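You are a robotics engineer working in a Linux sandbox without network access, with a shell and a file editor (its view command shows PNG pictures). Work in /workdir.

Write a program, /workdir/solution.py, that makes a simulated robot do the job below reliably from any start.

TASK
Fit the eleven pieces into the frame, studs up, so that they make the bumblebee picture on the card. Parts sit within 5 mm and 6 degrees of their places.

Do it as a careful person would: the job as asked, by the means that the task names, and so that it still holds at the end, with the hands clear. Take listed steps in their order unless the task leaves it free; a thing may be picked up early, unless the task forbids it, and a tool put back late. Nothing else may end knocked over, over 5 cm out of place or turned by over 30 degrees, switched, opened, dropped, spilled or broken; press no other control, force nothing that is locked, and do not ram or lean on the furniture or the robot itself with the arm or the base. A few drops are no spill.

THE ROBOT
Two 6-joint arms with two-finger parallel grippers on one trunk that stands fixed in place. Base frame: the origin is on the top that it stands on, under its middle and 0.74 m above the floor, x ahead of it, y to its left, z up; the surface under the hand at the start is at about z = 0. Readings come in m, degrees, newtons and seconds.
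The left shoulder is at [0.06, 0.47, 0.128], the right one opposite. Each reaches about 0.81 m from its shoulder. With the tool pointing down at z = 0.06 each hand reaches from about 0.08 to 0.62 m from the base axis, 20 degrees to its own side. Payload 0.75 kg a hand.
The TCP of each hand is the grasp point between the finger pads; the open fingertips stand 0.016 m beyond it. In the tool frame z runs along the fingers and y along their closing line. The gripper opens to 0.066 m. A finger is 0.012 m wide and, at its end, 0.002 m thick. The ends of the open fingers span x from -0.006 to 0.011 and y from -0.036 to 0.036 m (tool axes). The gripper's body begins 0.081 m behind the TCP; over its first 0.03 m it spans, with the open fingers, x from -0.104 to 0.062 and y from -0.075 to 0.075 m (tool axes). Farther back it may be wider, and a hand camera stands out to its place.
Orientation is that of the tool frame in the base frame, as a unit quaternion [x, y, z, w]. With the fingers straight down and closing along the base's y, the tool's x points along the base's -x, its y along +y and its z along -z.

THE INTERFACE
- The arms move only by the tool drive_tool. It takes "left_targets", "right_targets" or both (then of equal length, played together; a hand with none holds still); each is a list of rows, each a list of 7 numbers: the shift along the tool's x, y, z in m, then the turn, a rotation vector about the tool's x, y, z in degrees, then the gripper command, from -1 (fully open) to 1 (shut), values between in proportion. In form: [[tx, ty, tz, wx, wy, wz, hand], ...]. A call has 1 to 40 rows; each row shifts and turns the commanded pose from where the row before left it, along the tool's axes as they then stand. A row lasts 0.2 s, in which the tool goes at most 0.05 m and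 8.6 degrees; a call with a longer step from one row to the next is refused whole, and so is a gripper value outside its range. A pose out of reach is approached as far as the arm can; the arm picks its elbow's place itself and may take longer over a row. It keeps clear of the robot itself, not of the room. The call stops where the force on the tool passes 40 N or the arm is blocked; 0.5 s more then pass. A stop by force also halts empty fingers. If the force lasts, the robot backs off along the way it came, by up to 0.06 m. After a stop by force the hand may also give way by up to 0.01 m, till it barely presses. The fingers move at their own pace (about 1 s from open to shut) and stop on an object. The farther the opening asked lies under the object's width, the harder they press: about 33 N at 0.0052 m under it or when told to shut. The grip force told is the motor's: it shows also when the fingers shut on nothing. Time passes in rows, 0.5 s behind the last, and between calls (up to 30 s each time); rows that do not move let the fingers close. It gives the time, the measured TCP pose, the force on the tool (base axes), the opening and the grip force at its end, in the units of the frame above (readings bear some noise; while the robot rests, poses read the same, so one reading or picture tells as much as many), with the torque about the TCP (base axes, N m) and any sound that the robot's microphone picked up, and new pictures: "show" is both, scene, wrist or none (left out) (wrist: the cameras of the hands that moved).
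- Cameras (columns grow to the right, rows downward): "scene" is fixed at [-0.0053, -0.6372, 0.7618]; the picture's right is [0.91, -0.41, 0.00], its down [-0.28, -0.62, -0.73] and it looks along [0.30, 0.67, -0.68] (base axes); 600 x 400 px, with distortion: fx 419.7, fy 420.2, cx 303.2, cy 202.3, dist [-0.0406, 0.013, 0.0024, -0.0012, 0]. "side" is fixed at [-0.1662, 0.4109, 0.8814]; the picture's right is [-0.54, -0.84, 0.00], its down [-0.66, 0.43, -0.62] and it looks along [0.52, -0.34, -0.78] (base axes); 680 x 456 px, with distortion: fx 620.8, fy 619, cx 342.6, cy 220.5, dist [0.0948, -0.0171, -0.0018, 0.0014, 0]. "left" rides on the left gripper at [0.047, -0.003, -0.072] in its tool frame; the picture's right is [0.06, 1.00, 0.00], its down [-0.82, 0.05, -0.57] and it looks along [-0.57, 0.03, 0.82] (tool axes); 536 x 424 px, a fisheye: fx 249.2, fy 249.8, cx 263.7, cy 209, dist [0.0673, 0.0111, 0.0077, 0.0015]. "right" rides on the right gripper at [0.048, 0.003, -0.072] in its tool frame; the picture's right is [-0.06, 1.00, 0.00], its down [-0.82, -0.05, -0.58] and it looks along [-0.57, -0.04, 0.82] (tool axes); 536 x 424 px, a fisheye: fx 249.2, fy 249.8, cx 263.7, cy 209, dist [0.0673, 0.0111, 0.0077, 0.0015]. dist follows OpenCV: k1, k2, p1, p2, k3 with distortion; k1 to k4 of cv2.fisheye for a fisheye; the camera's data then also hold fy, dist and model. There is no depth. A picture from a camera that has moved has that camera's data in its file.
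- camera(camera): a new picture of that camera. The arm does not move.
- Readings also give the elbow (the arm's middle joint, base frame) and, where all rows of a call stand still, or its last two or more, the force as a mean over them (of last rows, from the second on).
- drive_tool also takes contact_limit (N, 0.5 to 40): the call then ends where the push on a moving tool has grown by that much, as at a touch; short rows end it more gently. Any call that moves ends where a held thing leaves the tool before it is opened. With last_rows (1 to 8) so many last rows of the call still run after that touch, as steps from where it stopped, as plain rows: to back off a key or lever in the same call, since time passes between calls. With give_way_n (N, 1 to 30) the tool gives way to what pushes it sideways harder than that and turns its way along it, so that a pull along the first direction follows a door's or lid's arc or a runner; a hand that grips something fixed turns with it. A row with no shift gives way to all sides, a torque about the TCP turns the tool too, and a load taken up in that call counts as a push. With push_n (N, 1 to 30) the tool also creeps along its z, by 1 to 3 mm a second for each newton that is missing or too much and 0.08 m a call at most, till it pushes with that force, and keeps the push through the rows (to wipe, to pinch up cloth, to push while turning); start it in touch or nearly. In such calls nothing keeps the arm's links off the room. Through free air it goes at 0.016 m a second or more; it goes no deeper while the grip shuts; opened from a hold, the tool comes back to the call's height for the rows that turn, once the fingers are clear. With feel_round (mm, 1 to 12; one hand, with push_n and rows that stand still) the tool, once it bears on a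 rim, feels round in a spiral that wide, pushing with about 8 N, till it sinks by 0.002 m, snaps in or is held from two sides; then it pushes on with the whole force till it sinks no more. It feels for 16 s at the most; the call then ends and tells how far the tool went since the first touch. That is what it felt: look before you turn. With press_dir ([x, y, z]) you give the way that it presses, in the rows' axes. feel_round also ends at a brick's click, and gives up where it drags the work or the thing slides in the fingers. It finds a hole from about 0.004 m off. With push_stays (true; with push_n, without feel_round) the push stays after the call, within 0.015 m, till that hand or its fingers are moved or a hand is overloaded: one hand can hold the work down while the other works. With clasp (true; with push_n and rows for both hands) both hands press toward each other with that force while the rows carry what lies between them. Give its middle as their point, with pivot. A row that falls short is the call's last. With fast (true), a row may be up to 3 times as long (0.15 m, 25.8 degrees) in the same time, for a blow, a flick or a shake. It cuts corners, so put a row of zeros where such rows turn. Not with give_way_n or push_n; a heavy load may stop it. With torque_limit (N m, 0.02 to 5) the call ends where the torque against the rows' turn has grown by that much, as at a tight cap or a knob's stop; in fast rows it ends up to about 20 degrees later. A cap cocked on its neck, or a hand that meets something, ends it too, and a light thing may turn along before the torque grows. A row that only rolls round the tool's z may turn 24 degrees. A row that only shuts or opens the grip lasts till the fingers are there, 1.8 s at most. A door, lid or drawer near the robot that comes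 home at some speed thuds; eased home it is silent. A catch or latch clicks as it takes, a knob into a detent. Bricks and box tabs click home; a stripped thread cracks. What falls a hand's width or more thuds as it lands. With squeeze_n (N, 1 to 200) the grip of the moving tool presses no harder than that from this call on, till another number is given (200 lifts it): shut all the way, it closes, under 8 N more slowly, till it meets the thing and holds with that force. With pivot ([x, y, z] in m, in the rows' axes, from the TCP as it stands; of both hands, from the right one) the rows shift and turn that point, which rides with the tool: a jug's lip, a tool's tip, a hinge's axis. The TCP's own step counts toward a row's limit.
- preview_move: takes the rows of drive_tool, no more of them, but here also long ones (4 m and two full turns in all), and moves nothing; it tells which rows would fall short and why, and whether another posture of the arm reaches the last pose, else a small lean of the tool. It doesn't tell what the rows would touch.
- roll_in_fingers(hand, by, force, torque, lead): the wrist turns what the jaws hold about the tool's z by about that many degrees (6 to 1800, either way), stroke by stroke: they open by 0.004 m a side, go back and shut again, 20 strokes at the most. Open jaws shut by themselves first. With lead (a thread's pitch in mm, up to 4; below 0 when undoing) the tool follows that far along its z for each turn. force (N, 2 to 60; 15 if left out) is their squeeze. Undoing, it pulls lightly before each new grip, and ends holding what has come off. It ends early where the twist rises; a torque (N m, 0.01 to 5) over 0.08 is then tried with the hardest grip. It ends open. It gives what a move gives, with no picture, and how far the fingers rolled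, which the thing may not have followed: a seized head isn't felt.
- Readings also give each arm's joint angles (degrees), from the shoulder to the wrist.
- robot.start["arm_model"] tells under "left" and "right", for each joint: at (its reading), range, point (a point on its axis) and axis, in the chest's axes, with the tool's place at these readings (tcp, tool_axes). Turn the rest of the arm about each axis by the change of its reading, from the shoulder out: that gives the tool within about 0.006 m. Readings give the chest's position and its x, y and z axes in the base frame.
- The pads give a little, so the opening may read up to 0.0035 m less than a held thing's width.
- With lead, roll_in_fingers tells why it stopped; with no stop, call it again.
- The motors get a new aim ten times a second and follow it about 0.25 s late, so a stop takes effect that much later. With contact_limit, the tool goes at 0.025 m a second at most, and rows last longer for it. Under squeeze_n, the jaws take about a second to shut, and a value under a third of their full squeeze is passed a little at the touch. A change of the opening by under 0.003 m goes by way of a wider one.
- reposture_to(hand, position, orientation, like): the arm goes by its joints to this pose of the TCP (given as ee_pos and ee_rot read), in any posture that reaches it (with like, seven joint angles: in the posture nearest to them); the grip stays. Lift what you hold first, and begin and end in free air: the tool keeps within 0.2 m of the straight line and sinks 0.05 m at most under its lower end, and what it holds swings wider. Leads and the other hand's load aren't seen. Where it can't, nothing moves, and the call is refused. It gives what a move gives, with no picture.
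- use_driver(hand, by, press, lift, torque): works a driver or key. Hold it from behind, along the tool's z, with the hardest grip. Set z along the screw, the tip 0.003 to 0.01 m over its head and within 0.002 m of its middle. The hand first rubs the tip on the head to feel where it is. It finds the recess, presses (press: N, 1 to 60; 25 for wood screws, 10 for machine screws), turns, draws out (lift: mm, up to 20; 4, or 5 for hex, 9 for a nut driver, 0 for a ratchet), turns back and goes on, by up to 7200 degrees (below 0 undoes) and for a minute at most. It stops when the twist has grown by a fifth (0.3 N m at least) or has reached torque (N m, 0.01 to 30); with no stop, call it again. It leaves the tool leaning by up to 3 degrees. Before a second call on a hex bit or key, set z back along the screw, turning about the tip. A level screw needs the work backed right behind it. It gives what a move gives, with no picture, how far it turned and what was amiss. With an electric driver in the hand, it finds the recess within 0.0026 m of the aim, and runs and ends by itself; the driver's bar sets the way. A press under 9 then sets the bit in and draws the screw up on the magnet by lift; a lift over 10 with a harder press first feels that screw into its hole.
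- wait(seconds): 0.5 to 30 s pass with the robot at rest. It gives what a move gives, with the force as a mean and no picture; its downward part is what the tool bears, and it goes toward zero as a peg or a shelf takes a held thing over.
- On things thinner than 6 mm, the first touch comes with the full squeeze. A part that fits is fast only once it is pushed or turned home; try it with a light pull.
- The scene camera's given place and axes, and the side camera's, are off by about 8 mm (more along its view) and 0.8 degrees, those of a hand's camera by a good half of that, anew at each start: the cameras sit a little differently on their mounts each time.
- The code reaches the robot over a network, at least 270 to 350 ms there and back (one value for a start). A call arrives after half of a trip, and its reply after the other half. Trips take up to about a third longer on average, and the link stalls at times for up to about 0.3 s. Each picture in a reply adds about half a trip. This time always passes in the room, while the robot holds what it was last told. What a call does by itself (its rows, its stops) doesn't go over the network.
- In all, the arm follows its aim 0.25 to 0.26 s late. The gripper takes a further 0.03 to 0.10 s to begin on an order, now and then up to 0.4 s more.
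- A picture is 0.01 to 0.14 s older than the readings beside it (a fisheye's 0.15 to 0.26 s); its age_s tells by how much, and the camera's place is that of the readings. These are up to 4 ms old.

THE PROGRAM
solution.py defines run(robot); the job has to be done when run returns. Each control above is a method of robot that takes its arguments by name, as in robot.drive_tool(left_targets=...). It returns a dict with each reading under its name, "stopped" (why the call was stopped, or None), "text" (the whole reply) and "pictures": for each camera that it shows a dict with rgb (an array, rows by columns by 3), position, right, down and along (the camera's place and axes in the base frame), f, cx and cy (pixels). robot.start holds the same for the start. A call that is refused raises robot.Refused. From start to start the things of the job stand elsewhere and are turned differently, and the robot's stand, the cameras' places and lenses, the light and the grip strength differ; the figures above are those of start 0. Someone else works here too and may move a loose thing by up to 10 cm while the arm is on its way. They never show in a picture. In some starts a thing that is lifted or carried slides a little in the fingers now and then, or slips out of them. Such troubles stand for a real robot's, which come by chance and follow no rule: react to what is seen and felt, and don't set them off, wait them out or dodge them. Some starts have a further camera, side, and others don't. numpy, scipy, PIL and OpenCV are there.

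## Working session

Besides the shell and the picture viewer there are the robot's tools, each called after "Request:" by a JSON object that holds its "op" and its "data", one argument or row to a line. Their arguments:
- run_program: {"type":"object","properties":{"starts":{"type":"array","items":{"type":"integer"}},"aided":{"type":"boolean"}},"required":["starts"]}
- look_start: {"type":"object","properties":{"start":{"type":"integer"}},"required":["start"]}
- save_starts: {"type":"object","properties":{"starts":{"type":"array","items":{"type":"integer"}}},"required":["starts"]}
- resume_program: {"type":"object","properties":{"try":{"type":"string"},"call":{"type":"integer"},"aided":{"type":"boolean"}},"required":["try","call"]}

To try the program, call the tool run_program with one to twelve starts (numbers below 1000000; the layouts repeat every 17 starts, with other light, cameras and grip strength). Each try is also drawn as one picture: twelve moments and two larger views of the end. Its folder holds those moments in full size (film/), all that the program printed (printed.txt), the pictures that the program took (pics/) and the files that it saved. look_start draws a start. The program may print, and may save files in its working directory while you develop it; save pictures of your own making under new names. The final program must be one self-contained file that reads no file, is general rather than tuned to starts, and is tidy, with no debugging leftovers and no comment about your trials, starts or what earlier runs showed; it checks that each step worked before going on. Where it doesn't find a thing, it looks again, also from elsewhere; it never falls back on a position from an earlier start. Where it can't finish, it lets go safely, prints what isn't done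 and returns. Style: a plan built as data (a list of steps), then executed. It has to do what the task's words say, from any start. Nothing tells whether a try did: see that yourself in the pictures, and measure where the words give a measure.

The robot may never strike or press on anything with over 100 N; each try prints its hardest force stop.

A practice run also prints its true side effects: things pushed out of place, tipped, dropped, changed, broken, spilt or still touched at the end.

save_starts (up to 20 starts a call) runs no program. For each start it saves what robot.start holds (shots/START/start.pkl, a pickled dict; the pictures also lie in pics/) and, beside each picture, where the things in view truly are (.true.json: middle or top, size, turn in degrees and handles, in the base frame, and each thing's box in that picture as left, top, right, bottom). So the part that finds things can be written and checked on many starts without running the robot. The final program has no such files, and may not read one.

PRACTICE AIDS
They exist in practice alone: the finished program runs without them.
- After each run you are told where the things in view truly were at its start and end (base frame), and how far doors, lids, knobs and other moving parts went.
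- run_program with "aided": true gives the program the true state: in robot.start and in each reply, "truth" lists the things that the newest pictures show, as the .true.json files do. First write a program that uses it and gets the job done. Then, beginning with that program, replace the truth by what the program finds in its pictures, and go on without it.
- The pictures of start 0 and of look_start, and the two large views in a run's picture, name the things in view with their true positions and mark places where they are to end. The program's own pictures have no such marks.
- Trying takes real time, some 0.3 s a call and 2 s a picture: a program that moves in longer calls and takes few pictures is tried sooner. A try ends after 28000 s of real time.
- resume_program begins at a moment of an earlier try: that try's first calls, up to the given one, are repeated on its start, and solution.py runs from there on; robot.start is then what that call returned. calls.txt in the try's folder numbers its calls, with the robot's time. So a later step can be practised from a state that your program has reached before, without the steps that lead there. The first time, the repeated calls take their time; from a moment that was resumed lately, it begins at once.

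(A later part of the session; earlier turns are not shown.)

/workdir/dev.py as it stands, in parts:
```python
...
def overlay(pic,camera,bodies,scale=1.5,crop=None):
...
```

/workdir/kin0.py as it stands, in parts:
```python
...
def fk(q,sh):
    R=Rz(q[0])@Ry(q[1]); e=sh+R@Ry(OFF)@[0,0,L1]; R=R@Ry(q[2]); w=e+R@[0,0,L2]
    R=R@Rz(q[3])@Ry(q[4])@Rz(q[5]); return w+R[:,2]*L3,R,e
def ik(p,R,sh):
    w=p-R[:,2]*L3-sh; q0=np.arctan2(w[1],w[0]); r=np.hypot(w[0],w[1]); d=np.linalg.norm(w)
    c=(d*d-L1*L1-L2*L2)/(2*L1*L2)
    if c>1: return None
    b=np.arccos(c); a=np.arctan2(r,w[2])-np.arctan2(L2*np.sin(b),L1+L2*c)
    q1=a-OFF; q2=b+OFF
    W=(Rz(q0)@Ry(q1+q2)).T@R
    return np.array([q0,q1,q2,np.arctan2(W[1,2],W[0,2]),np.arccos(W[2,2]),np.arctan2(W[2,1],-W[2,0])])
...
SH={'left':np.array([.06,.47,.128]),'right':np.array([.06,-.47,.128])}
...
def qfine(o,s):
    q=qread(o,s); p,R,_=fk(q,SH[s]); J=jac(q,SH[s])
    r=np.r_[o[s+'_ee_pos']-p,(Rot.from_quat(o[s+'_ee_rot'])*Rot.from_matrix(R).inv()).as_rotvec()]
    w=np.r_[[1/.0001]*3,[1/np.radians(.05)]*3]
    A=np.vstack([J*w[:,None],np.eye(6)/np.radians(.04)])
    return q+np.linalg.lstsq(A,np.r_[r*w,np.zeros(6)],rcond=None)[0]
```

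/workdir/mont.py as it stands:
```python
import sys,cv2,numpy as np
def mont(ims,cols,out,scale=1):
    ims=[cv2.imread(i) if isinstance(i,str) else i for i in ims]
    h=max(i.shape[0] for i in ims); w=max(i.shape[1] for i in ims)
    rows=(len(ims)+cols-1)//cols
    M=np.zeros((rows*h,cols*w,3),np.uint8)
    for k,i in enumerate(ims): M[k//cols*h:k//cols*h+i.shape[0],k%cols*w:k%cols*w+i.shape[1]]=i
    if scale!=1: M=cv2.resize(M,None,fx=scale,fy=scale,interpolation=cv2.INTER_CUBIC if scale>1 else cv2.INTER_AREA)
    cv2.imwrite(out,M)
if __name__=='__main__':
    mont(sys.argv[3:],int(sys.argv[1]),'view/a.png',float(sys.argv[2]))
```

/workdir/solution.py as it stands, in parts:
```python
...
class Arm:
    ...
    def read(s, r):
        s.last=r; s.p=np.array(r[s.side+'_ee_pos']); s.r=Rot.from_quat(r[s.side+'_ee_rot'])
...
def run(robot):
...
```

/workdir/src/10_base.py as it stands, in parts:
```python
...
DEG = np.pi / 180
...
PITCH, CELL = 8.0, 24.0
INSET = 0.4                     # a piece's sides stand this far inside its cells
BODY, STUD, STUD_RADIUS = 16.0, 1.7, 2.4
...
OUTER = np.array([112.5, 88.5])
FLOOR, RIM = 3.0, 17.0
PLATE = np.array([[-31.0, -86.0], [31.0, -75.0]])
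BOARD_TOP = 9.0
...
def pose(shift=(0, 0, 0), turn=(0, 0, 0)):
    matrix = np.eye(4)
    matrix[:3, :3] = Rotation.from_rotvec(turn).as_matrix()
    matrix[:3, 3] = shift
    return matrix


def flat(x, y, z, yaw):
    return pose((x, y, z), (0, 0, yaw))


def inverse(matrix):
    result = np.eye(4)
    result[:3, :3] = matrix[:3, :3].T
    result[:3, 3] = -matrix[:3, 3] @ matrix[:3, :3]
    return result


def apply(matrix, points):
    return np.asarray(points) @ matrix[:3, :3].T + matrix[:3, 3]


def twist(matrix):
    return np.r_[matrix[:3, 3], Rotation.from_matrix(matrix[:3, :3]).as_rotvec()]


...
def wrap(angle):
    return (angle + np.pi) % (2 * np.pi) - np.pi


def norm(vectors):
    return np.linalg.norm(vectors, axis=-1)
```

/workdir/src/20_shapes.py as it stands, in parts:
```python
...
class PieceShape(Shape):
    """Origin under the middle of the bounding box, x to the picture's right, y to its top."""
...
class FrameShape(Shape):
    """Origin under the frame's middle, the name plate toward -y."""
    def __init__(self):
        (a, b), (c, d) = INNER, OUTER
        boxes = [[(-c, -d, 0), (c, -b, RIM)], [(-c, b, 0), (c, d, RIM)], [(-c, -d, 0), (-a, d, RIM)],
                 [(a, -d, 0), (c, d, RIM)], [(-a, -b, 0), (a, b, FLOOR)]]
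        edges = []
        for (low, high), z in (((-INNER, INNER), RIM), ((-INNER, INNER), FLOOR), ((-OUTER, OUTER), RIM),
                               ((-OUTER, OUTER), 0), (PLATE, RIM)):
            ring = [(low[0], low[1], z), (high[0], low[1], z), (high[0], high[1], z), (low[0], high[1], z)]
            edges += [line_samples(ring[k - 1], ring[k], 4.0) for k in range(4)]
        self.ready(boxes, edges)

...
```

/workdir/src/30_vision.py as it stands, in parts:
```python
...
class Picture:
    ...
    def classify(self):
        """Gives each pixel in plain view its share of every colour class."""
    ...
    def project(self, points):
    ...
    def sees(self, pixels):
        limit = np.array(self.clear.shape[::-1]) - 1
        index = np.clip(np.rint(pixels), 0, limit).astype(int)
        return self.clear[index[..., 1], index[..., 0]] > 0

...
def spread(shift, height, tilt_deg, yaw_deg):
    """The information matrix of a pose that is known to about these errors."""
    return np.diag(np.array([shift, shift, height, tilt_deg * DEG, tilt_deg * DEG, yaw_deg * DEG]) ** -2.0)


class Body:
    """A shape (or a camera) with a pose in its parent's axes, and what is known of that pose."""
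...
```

View /workdir/view/a.png

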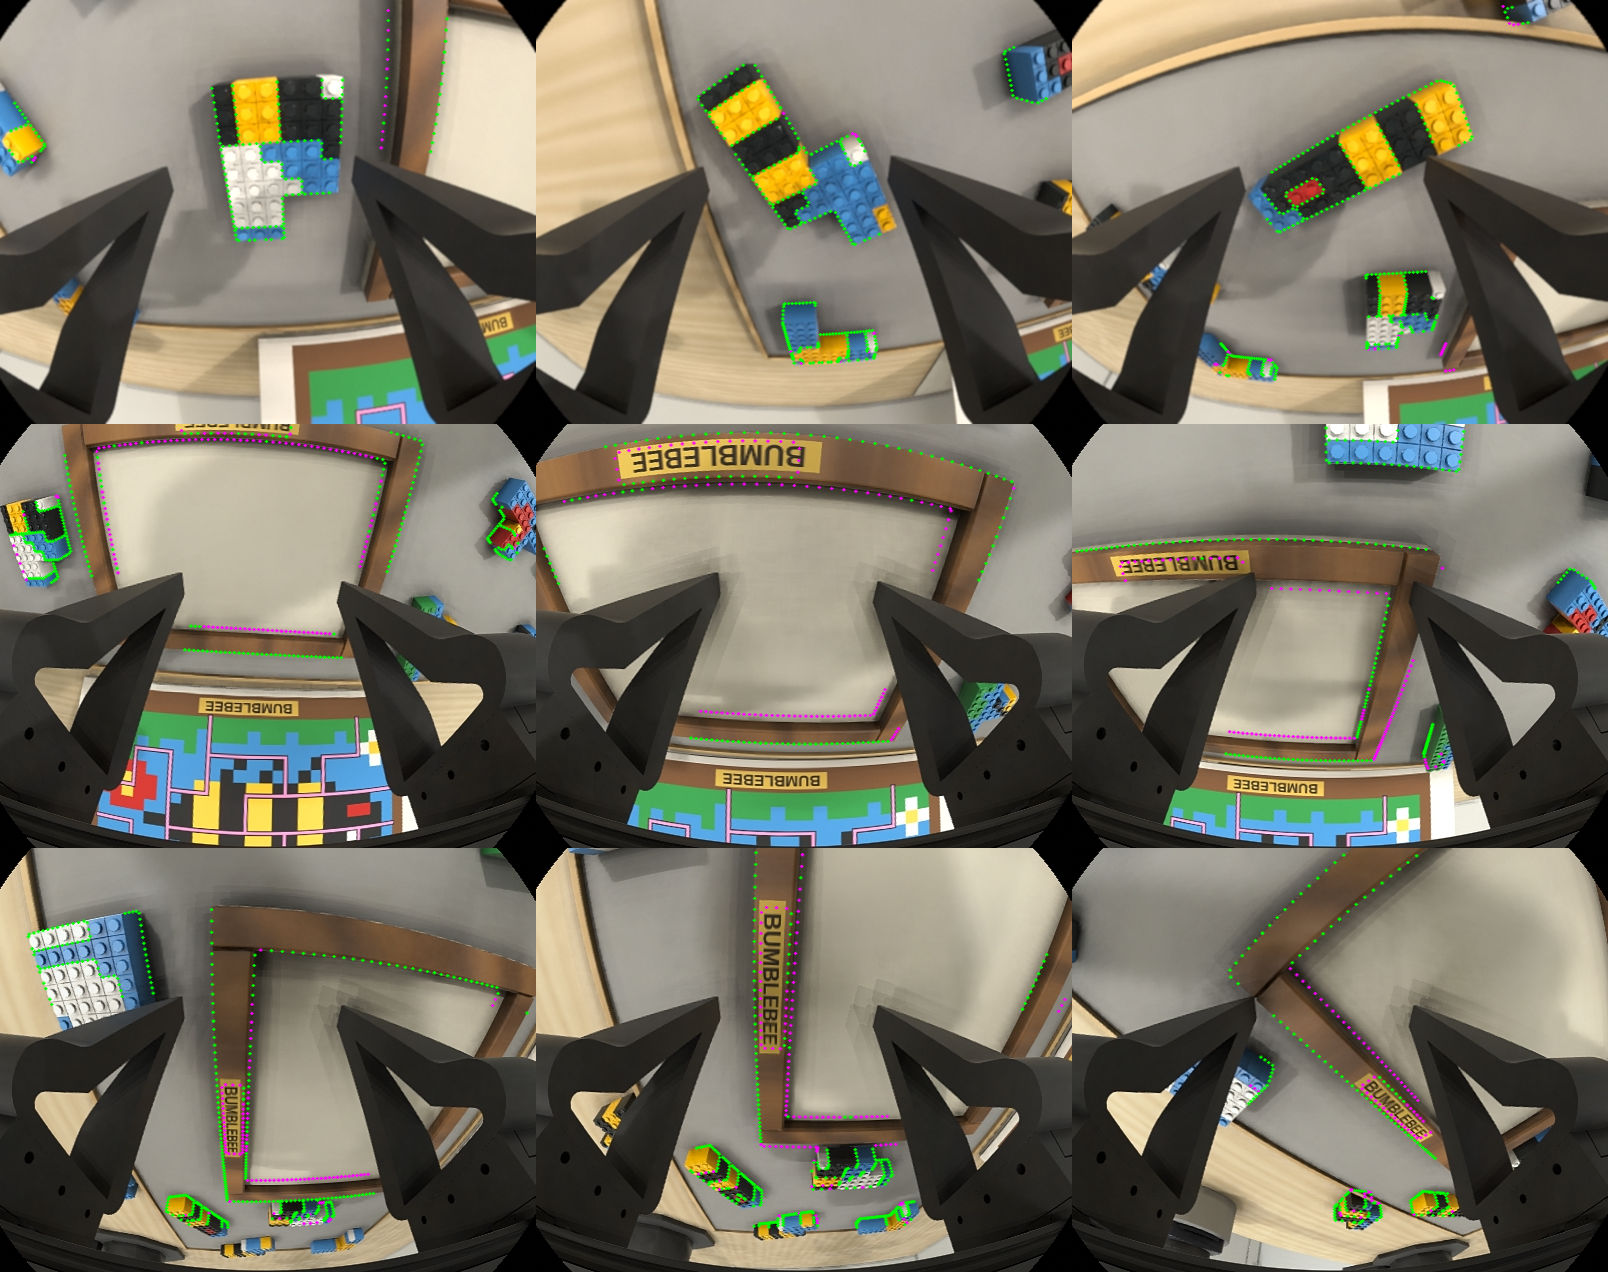

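```bash
cd /workdir; cat > t2.py <<'E'
from dev import *
import dev, cProfile
log=pickle.load(open('runs/004_start0/log.pkl','rb'))
res=pickle.load(open('t1.pkl','rb'))
items=[]
for e,c,P in res:
    pic=Picture(e['pic']); 
    for poly in ([(0,170),(190,140),(195,175),(120,424),(0,424)],[(536,170),(335,145),(330,180),(400,424),(536,424)]): cv2.fillPoly(pic.clear,[np.array(poly)],0)
    pic.clear[380:]=0; pic.classify(); items.append([pic,c,P,e])
del items[16], items[11]
names=['inx','iny','outx','outy','floor','rim','plx','ply0','ply1','body','inset']
val=np.array([98,74,112.5,88.5,3,17,33,-87,-75.5,16,.4])
def setv(v):
    dev.INNER=v[0:2].copy(); dev.OUTER=v[2:4].copy(); dev.FLOOR,dev.RIM=v[4:6]; dev.PLATE=np.array([[-v[6],v[7]],[v[6],v[8]]]); dev.BODY,dev.INSET=v[9:11]
def dloc(k,L,v):
    D=np.zeros((len(L),3,len(v))); eq=lambda a,b:np.abs(a-b)<1e-6
    if k=='F':
        for j,ax in ((0,0),(1,1),(2,0),(3,1),(6,0)): D[:,ax,j]=eq(np.abs(L[:,ax]),v[j])*np.sign(L[:,ax])
        for j,ax in ((4,2),(5,2),(7,1),(8,1)): D[:,ax,j]=eq(L[:,ax],v[j])
    else:
        D[:,2,9]=eq(L[:,2],v[9]); h=PieceShape(k).half
        for ax in (0,1):
            m=(L[:,ax]+h[ax]+12)%24-12; D[:,ax,10]=eq(np.abs(m),v[10])*np.sign(m)
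    return D
for it in range(4):
    setv(val); H=np.zeros((11,11)); g=np.zeros(11); tot=0
    for item in items:
        pic,c,P,e=item
        B={k:Body(FrameShape() if k=='F' else PieceShape(k),p,spread(2,.01,.01,1)) for k,p in P.items() if (pic.sees(pic.project(apply(inverse(c),p[:3,3]))) and norm(c[:3,3]-p[:3,3])<220) or k=='F'}
        cam=Body(None,c,spread(15,15,4,4))
        tot=tot+fit(pic,cam,list(B.values()),(6,3,0,0) if it<2 else (0,0)).sum(0)
        item[1]=cam.place; P.update({k:b.place for k,b in B.items()})
        l=pic.last; G=np.zeros((len(l['w']),11))
        for i,(k,b) in enumerate(B.items()):
            m=l['owner']==i; gl=l['gradients'][m]@(inverse(cam.place)@b.place)[:3,:3]
            G[m]=np.einsum('ni,nij->nj',gl,dloc(k,l['local'][m],val))
        w=.3*l['weights']**2/(1+(l['misses']/(1.5 if it<2 else .7))**2)**2
        S=l['slopes']; N=l['normal']+S.T@(S*(w-l['w'])[:,None]); A=S.T@(G*w[:,None]); 
        H+=G.T@(G*w[:,None])-A.T@np.linalg.solve(N,A); g+=G.T@(w*l['misses'])-A.T@np.linalg.solve(N,S.T@(w*l['misses']))
    C=np.linalg.inv(H+np.eye(11)*.1); val=val+C@g
    print(dict(zip(names,np.round(val,2).tolist())),np.sqrt(np.diag(C)),tot)
cProfile.run('fit(pic,cam,list(B.values()),(6,3,0,0));pic.classify()','p.out')
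import pstats; pstats.Stats('p.out').sort_stats('tottime').print_stats(8)
E
python3 t2.py | cut -c1-250
```

```text
{'inx': 98.04, 'iny': 73.96, 'outx': 113.05, 'outy': 88.7, 'floor': 3.81, 'rim': 16.07, 'plx': 33.46, 'ply0': -87.11, 'ply1': -75.3, 'body': 16.12, 'inset': 0.47} [0.58 0.41 0.64 0.49 0.63 0.57 0.27 0.49 0.43 0.08 0.02] [3231. 2548.]
{'inx': 98.69, 'iny': 73.95, 'outx': 114.02, 'outy': 88.93, 'floor': 4.25, 'rim': 15.05, 'plx': 34.08, 'ply0': -87.31, 'ply1': -75.16, 'body': 16.13, 'inset': 0.49} [0.56 0.4  0.63 0.48 0.59 0.55 0.26 0.47 0.42 0.08 0.02] [3241. 2714.]
{'inx': 98.35, 'iny': 73.72, 'outx': 113.89, 'outy': 88.85, 'floor': 4.64, 'rim': 14.66, 'plx': 34.56, 'ply0': -87.18, 'ply1': -74.95, 'body': 16.14, 'inset': 0.5} [0.57 0.41 0.64 0.48 0.59 0.55 0.3  0.48 0.43 0.09 0.02] [3215. 2818.]
{'inx': 98.03, 'iny': 73.69, 'outx': 113.76, 'outy': 89.03, 'floor': 4.53, 'rim': 13.99, 'plx': 35.24, 'ply0': -87.33, 'ply1': -74.91, 'body': 16.15, 'inset': 0.5} [0.52 0.38 0.6  0.46 0.56 0.52 0.3  0.45 0.4  0.09 0.02] [3219. 2984.]
Tue Dec 22 17:48:48 2026    p.out

         8275 function calls in 0.061 seconds

   Ordered by: internal time
   List reduced from 157 to 8 due to restriction <8>

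   ncalls  tottime  percall  cumtime  percall filename:lineno(function)
      217    0.028    0.000    0.028    0.000 {method 'reduce' of 'numpy.ufunc' objects}
        1    0.015    0.015    0.045    0.045 /workdir/src/30_vision.py:43(classify)
       10    0.004    0.000    0.004    0.000 {remap}
        1    0.001    0.001    0.016    0.016 /workdir/src/30_vision.py:178(fit)
        1    0.001    0.001    0.001    0.001 {GaussianBlur}
        4    0.001    0.000    0.003    0.001 /workdir/src/20_shapes.py:20(cast)
       28    0.001    0.000    0.001    0.000 /workdir/src/30_vision.py:54(project)
```

```bash
cd /workdir; export OMP_NUM_THREADS=1 OPENBLAS_NUM_THREADS=1; sed -i 's/^val=.*/val=np.array([97.5,73.5,112.5,88.5,4,14,35,-87,-75,16,.5])/; s/range(4):/range(8):/; s/^cProfile.*//; s/^import pstats.*//' t2.py; cat >> t2.py <<'E'
ims=[]
for pic,c,P,e in items[6:]:
    B={k:Body(FrameShape() if k=='F' else PieceShape(k),p) for k,p in P.items()}
    ims.append(overlay(pic,Body(None,c),list(B.values()),1.6,(0,0,536,360)))
mont([ims[i] for i in (1,2,3,4)],2,'view/a.png')
E
time python3 t2.py | cut -c1-250
```

```text
{'inx': 98.43, 'iny': 74.12, 'outx': 114.07, 'outy': 89.59, 'floor': 3.6, 'rim': 13.05, 'plx': 35.61, 'ply0': -87.95, 'ply1': -75.39, 'body': 16.1, 'inset': 0.51} [0.41 0.3  0.48 0.36 0.37 0.34 0.19 0.35 0.32 0.08 0.02] [3221. 2954.]
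{'inx': 98.96, 'iny': 74.48, 'outx': 114.91, 'outy': 90.18, 'floor': 3.24, 'rim': 12.52, 'plx': 35.9, 'ply0': -88.49, 'ply1': -75.64, 'body': 16.14, 'inset': 0.5} [0.4  0.29 0.47 0.36 0.34 0.32 0.18 0.34 0.31 0.08 0.02] [3230. 3045.]
{'inx': 99.05, 'iny': 74.55, 'outx': 115.09, 'outy': 90.34, 'floor': 3.05, 'rim': 12.27, 'plx': 36.0, 'ply0': -88.59, 'ply1': -75.76, 'body': 16.15, 'inset': 0.5} [0.47 0.34 0.54 0.41 0.44 0.41 0.2  0.39 0.35 0.09 0.02] [3223. 3016.]
{'inx': 99.24, 'iny': 74.7, 'outx': 115.34, 'outy': 90.55, 'floor': 2.81, 'rim': 12.02, 'plx': 36.08, 'ply0': -88.75, 'ply1': -75.92, 'body': 16.15, 'inset': 0.5} [0.43 0.31 0.5  0.38 0.38 0.37 0.19 0.36 0.32 0.09 0.02] [3254. 3064.]
{'inx': 99.4, 'iny': 74.83, 'outx': 115.53, 'outy': 90.72, 'floor': 2.59, 'rim': 11.8, 'plx': 36.15, 'ply0': -88.89, 'ply1': -76.07, 'body': 16.15, 'inset': 0.5} [0.42 0.3  0.49 0.37 0.35 0.33 0.18 0.36 0.32 0.09 0.02] [3261. 3072.]
{'inx': 99.55, 'iny': 74.95, 'outx': 115.72, 'outy': 90.88, 'floor': 2.39, 'rim': 11.62, 'plx': 36.21, 'ply0': -89.02, 'ply1': -76.2, 'body': 16.15, 'inset': 0.5} [0.42 0.3  0.49 0.37 0.34 0.32 0.18 0.35 0.31 0.09 0.02] [3267. 3073.]
{'inx': 99.77, 'iny': 75.12, 'outx': 115.97, 'outy': 91.08, 'floor': 2.14, 'rim': 11.38, 'plx': 36.29, 'ply0': -89.21, 'ply1': -76.37, 'body': 16.15, 'inset': 0.5} [0.42 0.3  0.49 0.37 0.34 0.32 0.19 0.36 0.32 0.09 0.02] [3269. 3078.]
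{'inx': 100.01, 'iny': 75.29, 'outx': 116.23, 'outy': 91.28, 'floor': 1.9, 'rim': 11.18, 'plx': 36.38, 'ply0': -89.4, 'ply1': -76.54, 'body': 16.15, 'inset': 0.5} [0.42 0.3  0.49 0.37 0.32 0.31 0.18 0.35 0.31 0.09 0.02] [3284. 3092.]
real	0m4.011s
user	0m3.677s
sys	0m0.329s
```

View /workdir/view/a.png

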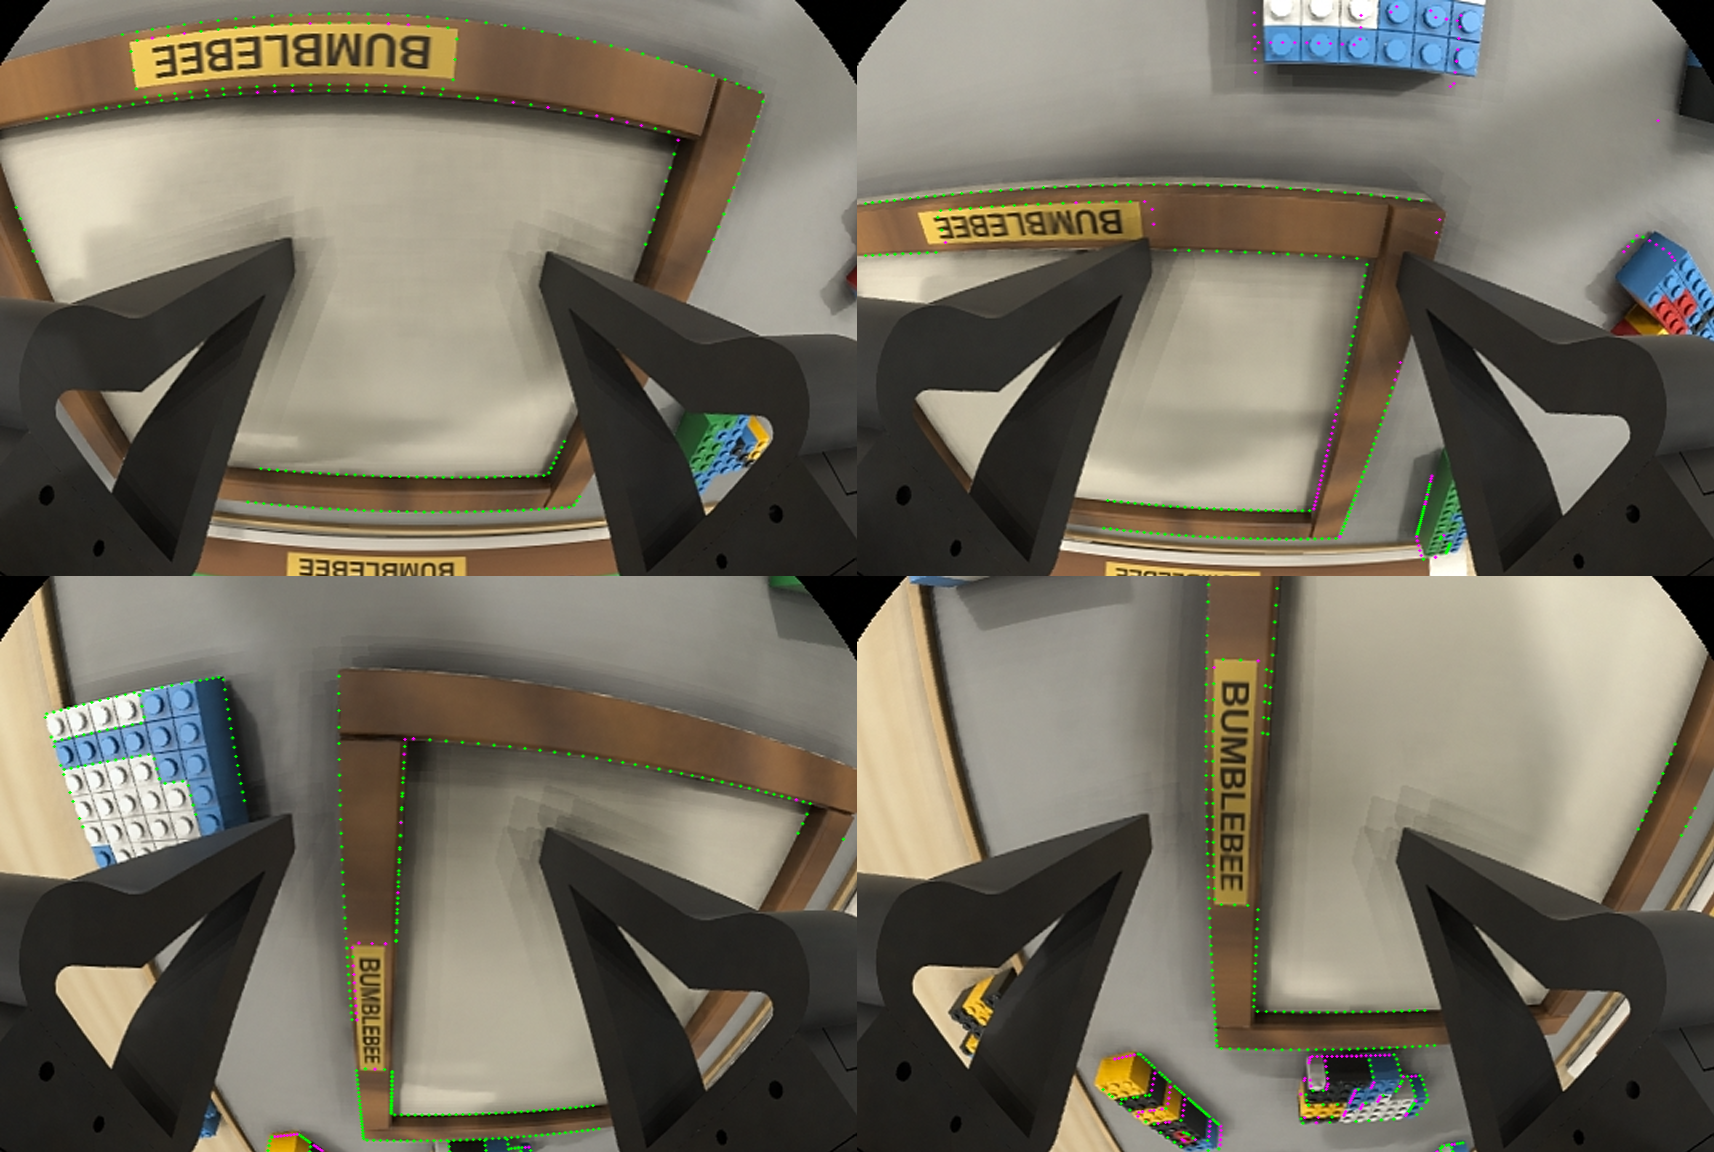

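```bash
cd /workdir; export OMP_NUM_THREADS=1 OPENBLAS_NUM_THREADS=1; python3 - <<'E'
import re
s=open('src/10_base.py').read()
s=s.replace('INSET = 0.4 ','INSET = 0.5 ').replace('FLOOR, RIM = 3.0, 17.0','FLOOR, RIM = 6.0, 16.0').replace('[[-31.0, -86.0], [31.0, -75.0]]','[[-35.2, -86.6], [35.2, -74.3]]')
open('src/10_base.py','w').write(s)
s=open('src/20_shapes.py').read()
s=s.replace("((-OUTER, OUTER), 0), (PLATE, RIM)","(PLATE, RIM)")
open('src/20_shapes.py','w').write(s)
E
cat > t3.py <<'E'
from dev import *
import kin0
log=pickle.load(open('runs/004_start0/log.pkl','rb'))
F=Body(FrameShape(),flat(367,4,9,-91*DEG))
err=pose((-8,-7,2),np.array([-.6,-3.5,.3])*DEG); rows=[]
for e in log:
    if 'pic' not in e or e['tag'][:2]!='ra': continue
    pic=Picture(e['pic']); 
    for poly in ([(0,170),(190,140),(195,175),(120,424),(0,424)],[(536,170),(335,145),(330,180),(400,424),(536,424)]): cv2.fillPoly(pic.clear,[np.array(poly)],0)
    pic.clear[380:]=0; pic.classify()
    g=pic.given.copy(); g[:3,:3]=err[:3,:3]@g[:3,:3]; g[:3,3]+=err[:3,3]
    cam=Body(None,g,spread(15,15,4,4))
    c=fit(pic,cam,[F],(15,10,6,3,0,0,0))
    tip=np.array([0,-27,97.]) 
    d=apply(cam.place,tip)-apply(pic.given,tip)
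    q=kin0.qfine(e['out'],'left'); qc=kin0.ik(e['cp'],e['cr'],kin0.SH['left'])
    print(e['tag'],d,twist(cam.place@inverse(pic.given))[3:]/DEG,c[0],wrap(q-qc)/DEG,pic.data['age_s'])
cv2.imwrite('view/a.png',np.hstack([overlay(pic,cam,[F],1.5),cv2.resize([e for e in log if e['tag']=='frame'][2]['pic']['rgb'][80:186,270:404,::-1],None,fx=6,fy=6,interpolation=cv2.INTER_CUBIC)]))
E
python3 t3.py
```

```text
ramp0 [-0.4  -7.79  3.3 ] [-0.45 -2.91 -0.09] [199. 111.] [0.13 2.01 0.11 0.12 0.08 0.25] 0.185
ramp0 [-0.56 -7.84  3.51] [-0.39 -2.91 -0.12] [234. 147.] [-0.12  1.44  0.65  0.11 -0.24 -0.13] 0.189
ramp0 [-0.54 -7.9   3.39] [-0.18 -2.96 -0.1 ] [236. 157.] [-0.18  0.94  0.96  0.12 -0.43 -0.21] 0.193
ramp0 [-0.61 -7.99  3.42] [-0.19 -2.95 -0.1 ] [236. 161.] [ 0.2   1.33  0.16  0.1  -0.06  0.18] 0.184
ramp0 [-0.14 -7.9   3.45] [-0.29 -2.89 -0.09] [234. 157.] [0.28 1.67 0.05 0.09 0.07 0.16] 0.205
ramp0 [-0.55 -7.85  3.37] [-0.46 -2.9  -0.07] [196. 108.] [0.16 1.93 0.09 0.11 0.05 0.15] 0.209
ramp0 [-0.51 -8.04  3.23] [-0.46 -2.89 -0.09] [199. 115.] [0.16 2.05 0.01 0.07 0.07 0.16] 0.197
ramp1 [-0.7  -7.77  3.32] [-0.39 -2.88 -0.05] [199. 112.] [-0.15  1.17  0.84  0.08 -0.44 -0.2 ] 0.214
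ramp1 [-0.97 -8.07  3.56] [-0.42 -2.9  -0.09] [201. 116.] [-0.28  1.71 -0.    0.09  0.04 -0.3 ] 0.215
ramp1 [-0.75 -7.84  3.31] [-0.4  -2.91 -0.07] [200. 115.] [-0.18  1.96  0.1   0.08  0.11 -0.18] 0.186
ramp1 [-0.57 -7.85  3.31] [-0.35 -2.89 -0.05] [204. 125.] [ 0.11  1.21  0.79  0.07 -0.26  0.06] 0.186
ramp1 [-0.65 -8.3   3.72] [ 0.08 -2.74  0.04] [206. 134.] [ 0.19  0.56  0.83  0.07 -0.43  0.13] 0.207
ramp1 [-0.6  -8.34  3.55] [ 0.08 -2.73  0.03] [210. 143.] [ 0.21  0.29  0.75  0.06 -0.3   0.12] 0.188
ramp1 [-0.46 -8.29  3.39] [-0.01 -2.76  0.05] [208. 139.] [ 0.13  0.41  0.77  0.09 -0.33  0.17] 0.199
ramp2 [-0.61 -7.95  3.53] [-0.45 -2.88 -0.06] [199. 104.] [-0.21  1.73  0.1   0.02  0.05 -0.22] 0.186
ramp2 [-0.55 -7.97  3.34] [-0.24 -2.91 -0.05] [199. 117.] [-0.21  1.86  0.56  0.04 -0.42 -0.22] 0.19
ramp2 [-0.56 -7.93  3.35] [-0.18 -2.88 -0.01] [201. 118.] [-0.14  1.94  0.7   0.01 -0.28 -0.13] 0.191
ramp2 [-0.66 -8.27  3.62] [ 0.03 -2.8   0.04] [204. 137.] [-0.1   1.57  0.23  0.01  0.26 -0.11] 0.198
ramp2 [-0.44 -8.35  3.63] [-0.03 -2.83  0.02] [204. 124.] [-0.09  1.21  0.17  0.03  0.1  -0.11] 0.189
ramp2 [-0.46 -8.16  3.88] [ 0.03 -2.76  0.  ] [202. 125.] [-0.11  0.94  0.17  0.04  0.02 -0.12] 0.21
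ramp2 [-0.73 -8.28  3.66] [ 0.01 -2.75  0.01] [201. 126.] [-0.09  0.65  0.14  0.07  0.11 -0.12] 0.211
rand [-0.59 -8.    2.85] [ 0.02 -2.87  0.07] [209. 142.] [-0.15  1.66  1.07  0.14 -0.53  0.16] 0.198
rand [-0.4  -8.22  3.77] [-0.48 -2.9  -0.13] [232. 157.] [-0.04  0.6   0.34 -0.22 -0.28  0.28] 0.199
rand [-0.59 -7.92  3.03] [-0.28 -2.99  0.1 ] [204. 126.] [-0.15  1.86  0.27  0.27 -0.4  -0.12] 0.209
rand [-0.38 -8.4   3.38] [ 0.08 -2.73  0.11] [210. 149.] [0.13 0.99 0.9  0.02 0.16 0.08] 0.196
rand [ -1.19 -10.18   7.14] [-0.09 -1.61  0.46] [201. 129.] [-0.05  1.03  0.45 -0.33 -0.06  0.07] 0.206
rand [-0.72 -7.94  3.29] [-0.13 -2.93 -0.11] [247. 175.] [-0.15  1.03  0.71  0.06  0.35  0.61] 0.21
rand [-0.58 -7.84  3.18] [-0.34 -2.89 -0.03] [201. 117.] [ 0.28  0.15  0.26 -0.06  0.09  0.34] 0.197
rand [-0.58 -8.08  3.61] [-0.21 -2.95 -0.14] [237. 165.] [ 0.01  1.3   0.8  -0.25  0.01 -0.03] 0.207
rand [ 0.92 -7.95  2.95] [-0.48 -3.19 -0.1 ] [200. 113.] [ 0.    0.25  0.58  0.27 -0.72  0.15] 0.191
rand [-0.87 -8.21  3.92] [-0.02 -2.79 -0.03] [204. 130.] [-0.01  1.68  0.49 -0.28  0.48  0.15] 0.185
rand [-0.85 -8.3   3.67] [-0.08 -2.82  0.  ] [212. 145.] [-0.13  1.54  0.79  0.19 -0.02 -0.19] 0.192
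rand [ 0.68 -8.47  3.83] [-0.4  -2.93  0.09] [209. 146.] [ 0.16  0.12  0.48  0.08 -0.67  0.07] 0.203
rand [-0.31 -7.83  3.18] [-0.51 -2.94 -0.02] [206. 115.] [ 0.01  0.44  0.23  0.04 -0.1   0.09] 0.186
rand [-0.38 -7.89  3.25] [-0.43 -2.94 -0.1 ] [232. 156.] [ 0.03  1.48 -0.13 -0.15  0.27  0.32] 0.203
rand [-0.79 -8.08  3.57] [-0.56 -2.9  -0.15] [233. 150.] [ 0.09  0.91  0.07 -0.11  0.61  0.16] 0.187
rand [-0.31 -8.01  3.42] [-0.4  -2.93 -0.11] [232. 174.] [-0.02  0.45  0.8  -0.14 -0.35  0.02] 0.214
rand [-0.73 -8.08  3.44] [-0.47 -2.87 -0.11] [199. 114.] [-0.04  0.44  0.16 -0.03  0.02  0.46] 0.211
rand [-0.44 -7.77  3.58] [-0.45 -2.91 -0.11] [239. 154.] [-0.09  0.57  0.88  0.39  0.1  -0.46] 0.188
rand [-0.58 -7.82  3.1 ] [-0.13 -2.89  0.05] [203. 123.] [ 0.21  0.93  0.15 -0.08 -0.18  0.3 ] 0.205
rand [-0.68 -7.87  2.57] [-0.15 -3.04  0.17] [198. 119.] [ 0.12  1.42  0.02 -0.16 -0.15  0.18] 0.198
rand [-0.51 -8.02  3.18] [-0.43 -2.9  -0.09] [197. 113.] [ 0.21  1.51  0.04 -0.16  0.41  0.  ] 0.215
rand [-0.53 -7.99  3.03] [-0.1  -2.96 -0.06] [241. 172.] [-0.11  1.87  0.73  0.22 -0.12 -0.24] 0.21
rand [-0.54 -7.78  3.19] [-0.12 -2.95 -0.08] [247. 182.] [ 0.05  1.16  0.18 -0.13 -0.22  0.08] 0.213
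rand [-0.39 -7.7   3.19] [-0.42 -2.91 -0.09] [231. 155.] [-0.23  1.51 -0.1  -0.05 -0.07 -0.03] 0.21
rand [-0.75 -8.38  3.39] [-0.22 -2.94 -0.12] [245. 164.] [-0.02  0.37  0.82 -0.09  0.2  -0.16] 0.207
rand [-0.78 -8.13  3.45] [-0.16 -2.84  0.  ] [210. 131.] [0.03 1.47 0.5  0.05 0.36 0.35] 0.214
rand [-0.34 -7.7   3.18] [-0.31 -2.87 -0.06] [236. 155.] [-0.13  1.95 -0.18  0.27 -0.05  0.17] 0.188
rand [-0.53 -7.65  3.32] [-0.47 -2.89 -0.03] [199. 110.] [ 0.13  0.43  0.34 -0.34  0.33 -0.21] 0.212
rand [-0.79 -8.01  3.86] [-0.45 -2.88 -0.16] [223. 149.] [-0.1   1.39  0.69 -0.16 -0.01  0.11] 0.185
rand [-0.51 -8.08  3.32] [-0.45 -2.96 -0.18] [222. 149.] [-0.1   0.77  0.19  0.09 -0.58 -0.34] 0.199
```

View /workdir/view/a.png

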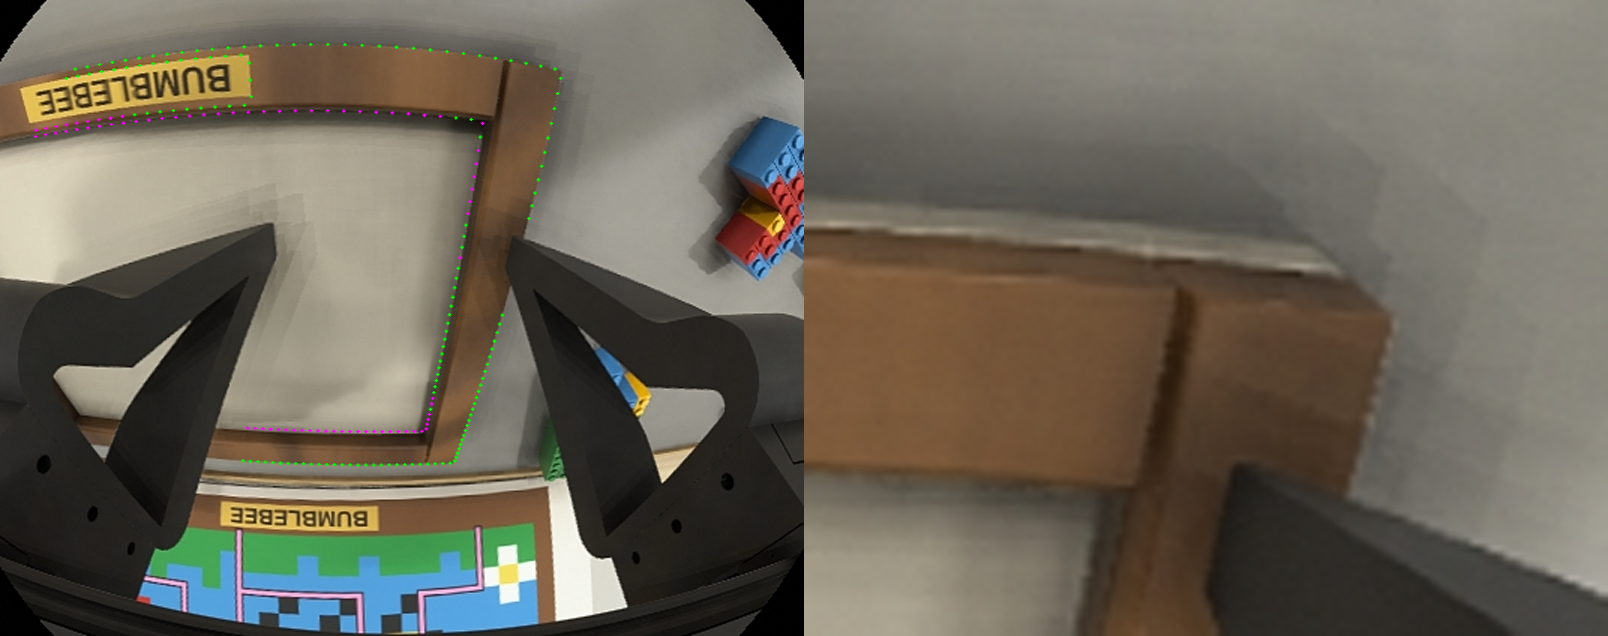

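```bash
cd /workdir
sed -i 's/FLOOR, RIM = 6.0, 16.0/FLOOR, RIM = 8.0, 17.0/' src/10_base.py
cat > solution.py <<'E'
import numpy as np, pickle, os, sys, time
sys.path.insert(0,'/workdir')
from kin0 import *
D=np.pi/180
def down(yaw, pitch=0):
    return (Rot.from_euler('z', yaw, degrees=True) * Rot.from_euler('y', 180+pitch, degrees=True)).as_matrix()
log=[]
class Arm:
    def __init__(s, robot, side):
        s.robot, s.side = robot, side; s.sh=SH[side]
        s.qc=qfine(robot.start,side); s.g=-1
        s.cp=np.array(robot.start[side+'_ee_pos']); s.cr=Rot.from_quat(robot.start[side+'_ee_rot']).as_matrix()
    def play(s,qs,tag='',**kw):
        rows=[]
        for q in qs:
            p,R,_=fk(q,s.sh)
            rows.append([*map(float,s.cr.T@(p-s.cp)),*map(float,Rot.from_matrix(s.cr.T@R).as_rotvec(degrees=True)),s.g]); s.cp,s.cr=p,R
        s.qc=qs[-1].copy()
        out=s.robot.drive_tool(**{s.side+'_targets':rows},**kw)
        s.q=qfine(out,s.side); s.q+=np.round((s.qc-s.q)/(2*np.pi))*2*np.pi
        log.append(dict(side=s.side,qc=s.qc,q=s.q,qs=np.array(qs),tag=tag,out={k:v for k,v in out.items() if k!='truth'}))
        if out['stopped'] or 'reach' in out['text']: print(out['text'])
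    def go(s,p,R,tag='go'):
        q=ik(np.array(p),R,s.sh); q[5]+=np.round((s.qc[5]-q[5])/(2*np.pi))*2*np.pi
        n=int(np.abs(q-s.qc).max()/D/3)+2
        s.play([s.qc+(q-s.qc)*(i+1)/n for i in range(n)]+[q],tag); return q

def run(robot):
    rng=np.random.default_rng(0)
    W=np.array([.22,.9,.5,.25,.35,.25])*D
    for side,sg in (('left',1),('right',-1)):
        A=Arm(robot,side)
        q0=A.go([.33,sg*.12,.12],down(0))
        A.play([q0]*5,'still')
        if side=='left':
            for j in (0,3,4):
                for k in list(range(1,13))+list(range(11,-13,-1)):
                    q=q0.copy(); q[j]+=k*.05*D; A.play([q],'step%d'%j)
        for amp in ([2.0,1.7,1.45,1.25,1.05,.9,.75,.6],[3,2.4,1.9,1.5,1.2,.9]):
            for k in range(8):
                q=q0+rng.uniform(-.5,.5,6)*D
                A.play([q+W*a*(-1)**i for i,a in enumerate(amp)]+[q],'dither%d'%len(amp))
        for k in range(8):
            q=q0+rng.uniform(-.5,.5,6)*D
            A.play([q+W*a*(-1)**(i//2) for i,a in enumerate(np.repeat([1.6,1.3,1.1,.9,.7],2))]+[q],'dslow')
        for k in range(8):
            q=q0+rng.uniform(-.5,.5,6)*D
            A.play([q-W*2-.5*D]*2+[q+W-(3*W+.5*D)*f for f in (.66,.33,.1,0,0)],'approach')
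        for p in [(.2,.3),(.3,.35),(.45,.4),(.58,.4),(.4,.03),(.2,.0),(.25,.5)]:
            q=A.go([p[0],sg*p[1],.12],down(0))
            for d in (1,-1):
                A.play([q-d*W*2-d*.5*D]*2+[q+d*W-d*(3*W+.5*D)*f for f in (.66,.33,.1,0,0)],'band%d'%d)
        A.go([.25,sg*.45,.2],down(0))
    pickle.dump(log,open('log.pkl','wb'))
E
```

```text
(no output)
```

Request:
{"op": "run_program", "data": {
  "starts": [1,6]
}}

```text
start 1: the program crashed; ended at 146 s after 119 calls; force stops 0; side effects: none; picture: runs/005_start1/film.png
truly, at the start (base frame, m): mosaic frame middle [0.317, -0.002, 0.018], turned -90.0 degrees; hooked mosaic piece middle [0.404, 0.448, 0.009], turned 86.0 degrees; chunky mosaic piece middle [0.204, -0.181, 0.018], turned 49.0 degrees; square mosaic piece middle [0.358, 0.182, 0.018], turned 123.0 degrees; large corner mosaic piece middle [0.428, -0.337, 0.018], turned 146.0 degrees; long stepped mosaic piece middle [0.225, -0.304, 0.018], turned 75.0 degrees; pronged mosaic piece middle [0.272, 0.184, 0.018], turned -105.0 degrees; straight mosaic piece middle [0.369, -0.208, 0.018], turned -92.0 degrees; short stepped mosaic piece middle [0.297, -0.174, 0.018], turned 76.0 degrees; small corner mosaic piece middle [0.254, 0.448, 0.009], turned -179.0 degrees; branched mosaic piece middle [0.312, 0.305, 0.018], turned 2.0 degrees; notched mosaic piece middle [0.169, 0.347, 0.018], turned 87.0 degrees; red t-shirt middle [0.265, 0.699, 0.024], its own corners (two of the hem, then the upper outer ends) [[0.295, 0.706, 0.001], [0.273, 0.718, 0.001], [0.216, 0.675, 0.001], [0.281, 0.779, 0.007]], the middle of its top edge [0.266, 0.638, 0.01], 23% lying open
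truly, at the end (base frame, m): mosaic frame middle [0.317, -0.002, 0.018], turned -90.0 degrees; hooked mosaic piece middle [0.404, 0.448, 0.009], turned 86.0 degrees; chunky mosaic piece middle [0.204, -0.181, 0.018], turned 49.0 degrees; square mosaic piece middle [0.358, 0.182, 0.018], turned 123.0 degrees; large corner mosaic piece middle [0.428, -0.337, 0.018], turned 146.0 degrees; long stepped mosaic piece middle [0.225, -0.304, 0.018], turned 75.0 degrees; pronged mosaic piece middle [0.272, 0.184, 0.018], turned -105.0 degrees; straight mosaic piece middle [0.369, -0.208, 0.018], turned -92.0 degrees; short stepped mosaic piece middle [0.297, -0.174, 0.018], turned 76.0 degrees; small corner mosaic piece middle [0.254, 0.448, 0.009], turned -179.0 degrees; branched mosaic piece middle [0.312, 0.305, 0.018], turned 2.0 degrees; notched mosaic piece middle [0.169, 0.347, 0.018], turned 87.0 degrees; grey project board middle [0.297, -0.002, 0.007], turned -90.0 degrees; picture card middle [0.573, -0.003, 0.133], turned -90.0 degrees
Traceback (most recent call last):
  File "solution.py", line 42, in run
    A.play([q+W*a*(-1)**i for i,a in enumerate(amp)]+[q],'dither%d'%len(amp))
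    ~~~~~~^^^^^^^^^^^^^^^^^^^^^^^^^^^^^^^^^^^^^^^^^^^^^^^^^^^^^^^^^^^^^^^^^^^
  File "solution.py", line 19, in play
    out=s.robot.drive_tool(**{s.side+'_targets':rows},**kw)
Refused: row 2 steps farther than a row can; nothing moved

start 6: the program crashed; ended at 132 s after 119 calls; force stops 0; side effects: none; picture: runs/005_start6/film.png
truly, at the start (base frame, m): mosaic frame middle [0.4, -0.007, 0.018], turned -92.0 degrees; hooked mosaic piece middle [0.424, 0.349, 0.018], turned 19.0 degrees; chunky mosaic piece middle [0.268, -0.189, 0.018], turned -125.0 degrees; square mosaic piece middle [0.243, 0.318, 0.018], turned -74.0 degrees; large corner mosaic piece middle [0.449, -0.342, 0.018], turned 164.0 degrees; long stepped mosaic piece middle [0.242, -0.318, 0.018], turned -90.0 degrees; pronged mosaic piece middle [0.333, 0.217, 0.018], turned 70.0 degrees; straight mosaic piece middle [0.091, -0.182, 0.009], turned -100.0 degrees; short stepped mosaic piece middle [0.319, -0.285, 0.018], turned 127.0 degrees; small corner mosaic piece middle [0.103, 0.186, 0.009], turned -166.0 degrees; branched mosaic piece middle [0.448, 0.235, 0.018], turned -9.0 degrees; notched mosaic piece middle [0.227, 0.452, 0.009], turned -150.0 degrees; red t-shirt middle [0.315, 0.699, 0.024], its own corners (two of the hem, then the upper outer ends) [[0.345, 0.706, 0.001], [0.323, 0.718, 0.001], [0.266, 0.675, 0.001], [0.331, 0.779, 0.007]], the middle of its top edge [0.316, 0.638, 0.01], 23% lying open
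truly, at the end (base frame, m): mosaic frame middle [0.4, -0.007, 0.018], turned -92.0 degrees; hooked mosaic piece middle [0.424, 0.349, 0.018], turned 19.0 degrees; chunky mosaic piece middle [0.268, -0.189, 0.018], turned -125.0 degrees; square mosaic piece middle [0.243, 0.318, 0.018], turned -74.0 degrees; large corner mosaic piece middle [0.449, -0.342, 0.018], turned 164.0 degrees; long stepped mosaic piece middle [0.242, -0.318, 0.018], turned -90.0 degrees; pronged mosaic piece middle [0.333, 0.217, 0.018], turned 70.0 degrees; straight mosaic piece middle [0.091, -0.182, 0.009], turned -100.0 degrees; short stepped mosaic piece middle [0.319, -0.285, 0.018], turned 127.0 degrees; small corner mosaic piece middle [0.103, 0.186, 0.009], turned -166.0 degrees; branched mosaic piece middle [0.448, 0.235, 0.018], turned -9.0 degrees; notched mosaic piece middle [0.227, 0.452, 0.009], turned -150.0 degrees; grey project board middle [0.347, 0.002, 0.007], turned -90.0 degrees; picture card middle [0.626, 0.003, 0.133], turned -90.0 degrees
Traceback (most recent call last):
  File "solution.py", line 42, in run
    A.play([q+W*a*(-1)**i for i,a in enumerate(amp)]+[q],'dither%d'%len(amp))
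    ~~~~~~^^^^^^^^^^^^^^^^^^^^^^^^^^^^^^^^^^^^^^^^^^^^^^^^^^^^^^^^^^^^^^^^^^^
  File "solution.py", line 19, in play
    out=s.robot.drive_tool(**{s.side+'_targets':rows},**kw)
Refused: row 2 steps farther than a row can; nothing moved
```

```bash
cd /workdir; python3 - <<'E'
s=open('solution.py').read()
s=s.replace("[3,2.4,1.9,1.5,1.2,.9]","[1.9,1.7,1.5,1.3,1.1,.9]").replace("def run(robot):","def run(robot):\n    try: main(robot)\n    finally: pickle.dump(log,open('log.pkl','wb'))\ndef main(robot):")
s=s.replace("A.play([q-W*2-.5*D]*2","A.play([q-W*1.5,q-W*2-.5*D]").replace("A.play([q-d*W*2-d*.5*D]*2","A.play([q,q-d*W*2-d*.5*D]").replace("A.play([q+W*a*(-1)**i","A.play([q]+[q+W*a*(-1)**i")
open('solution.py','w').write(s)
E
```

```text
(no output)
```

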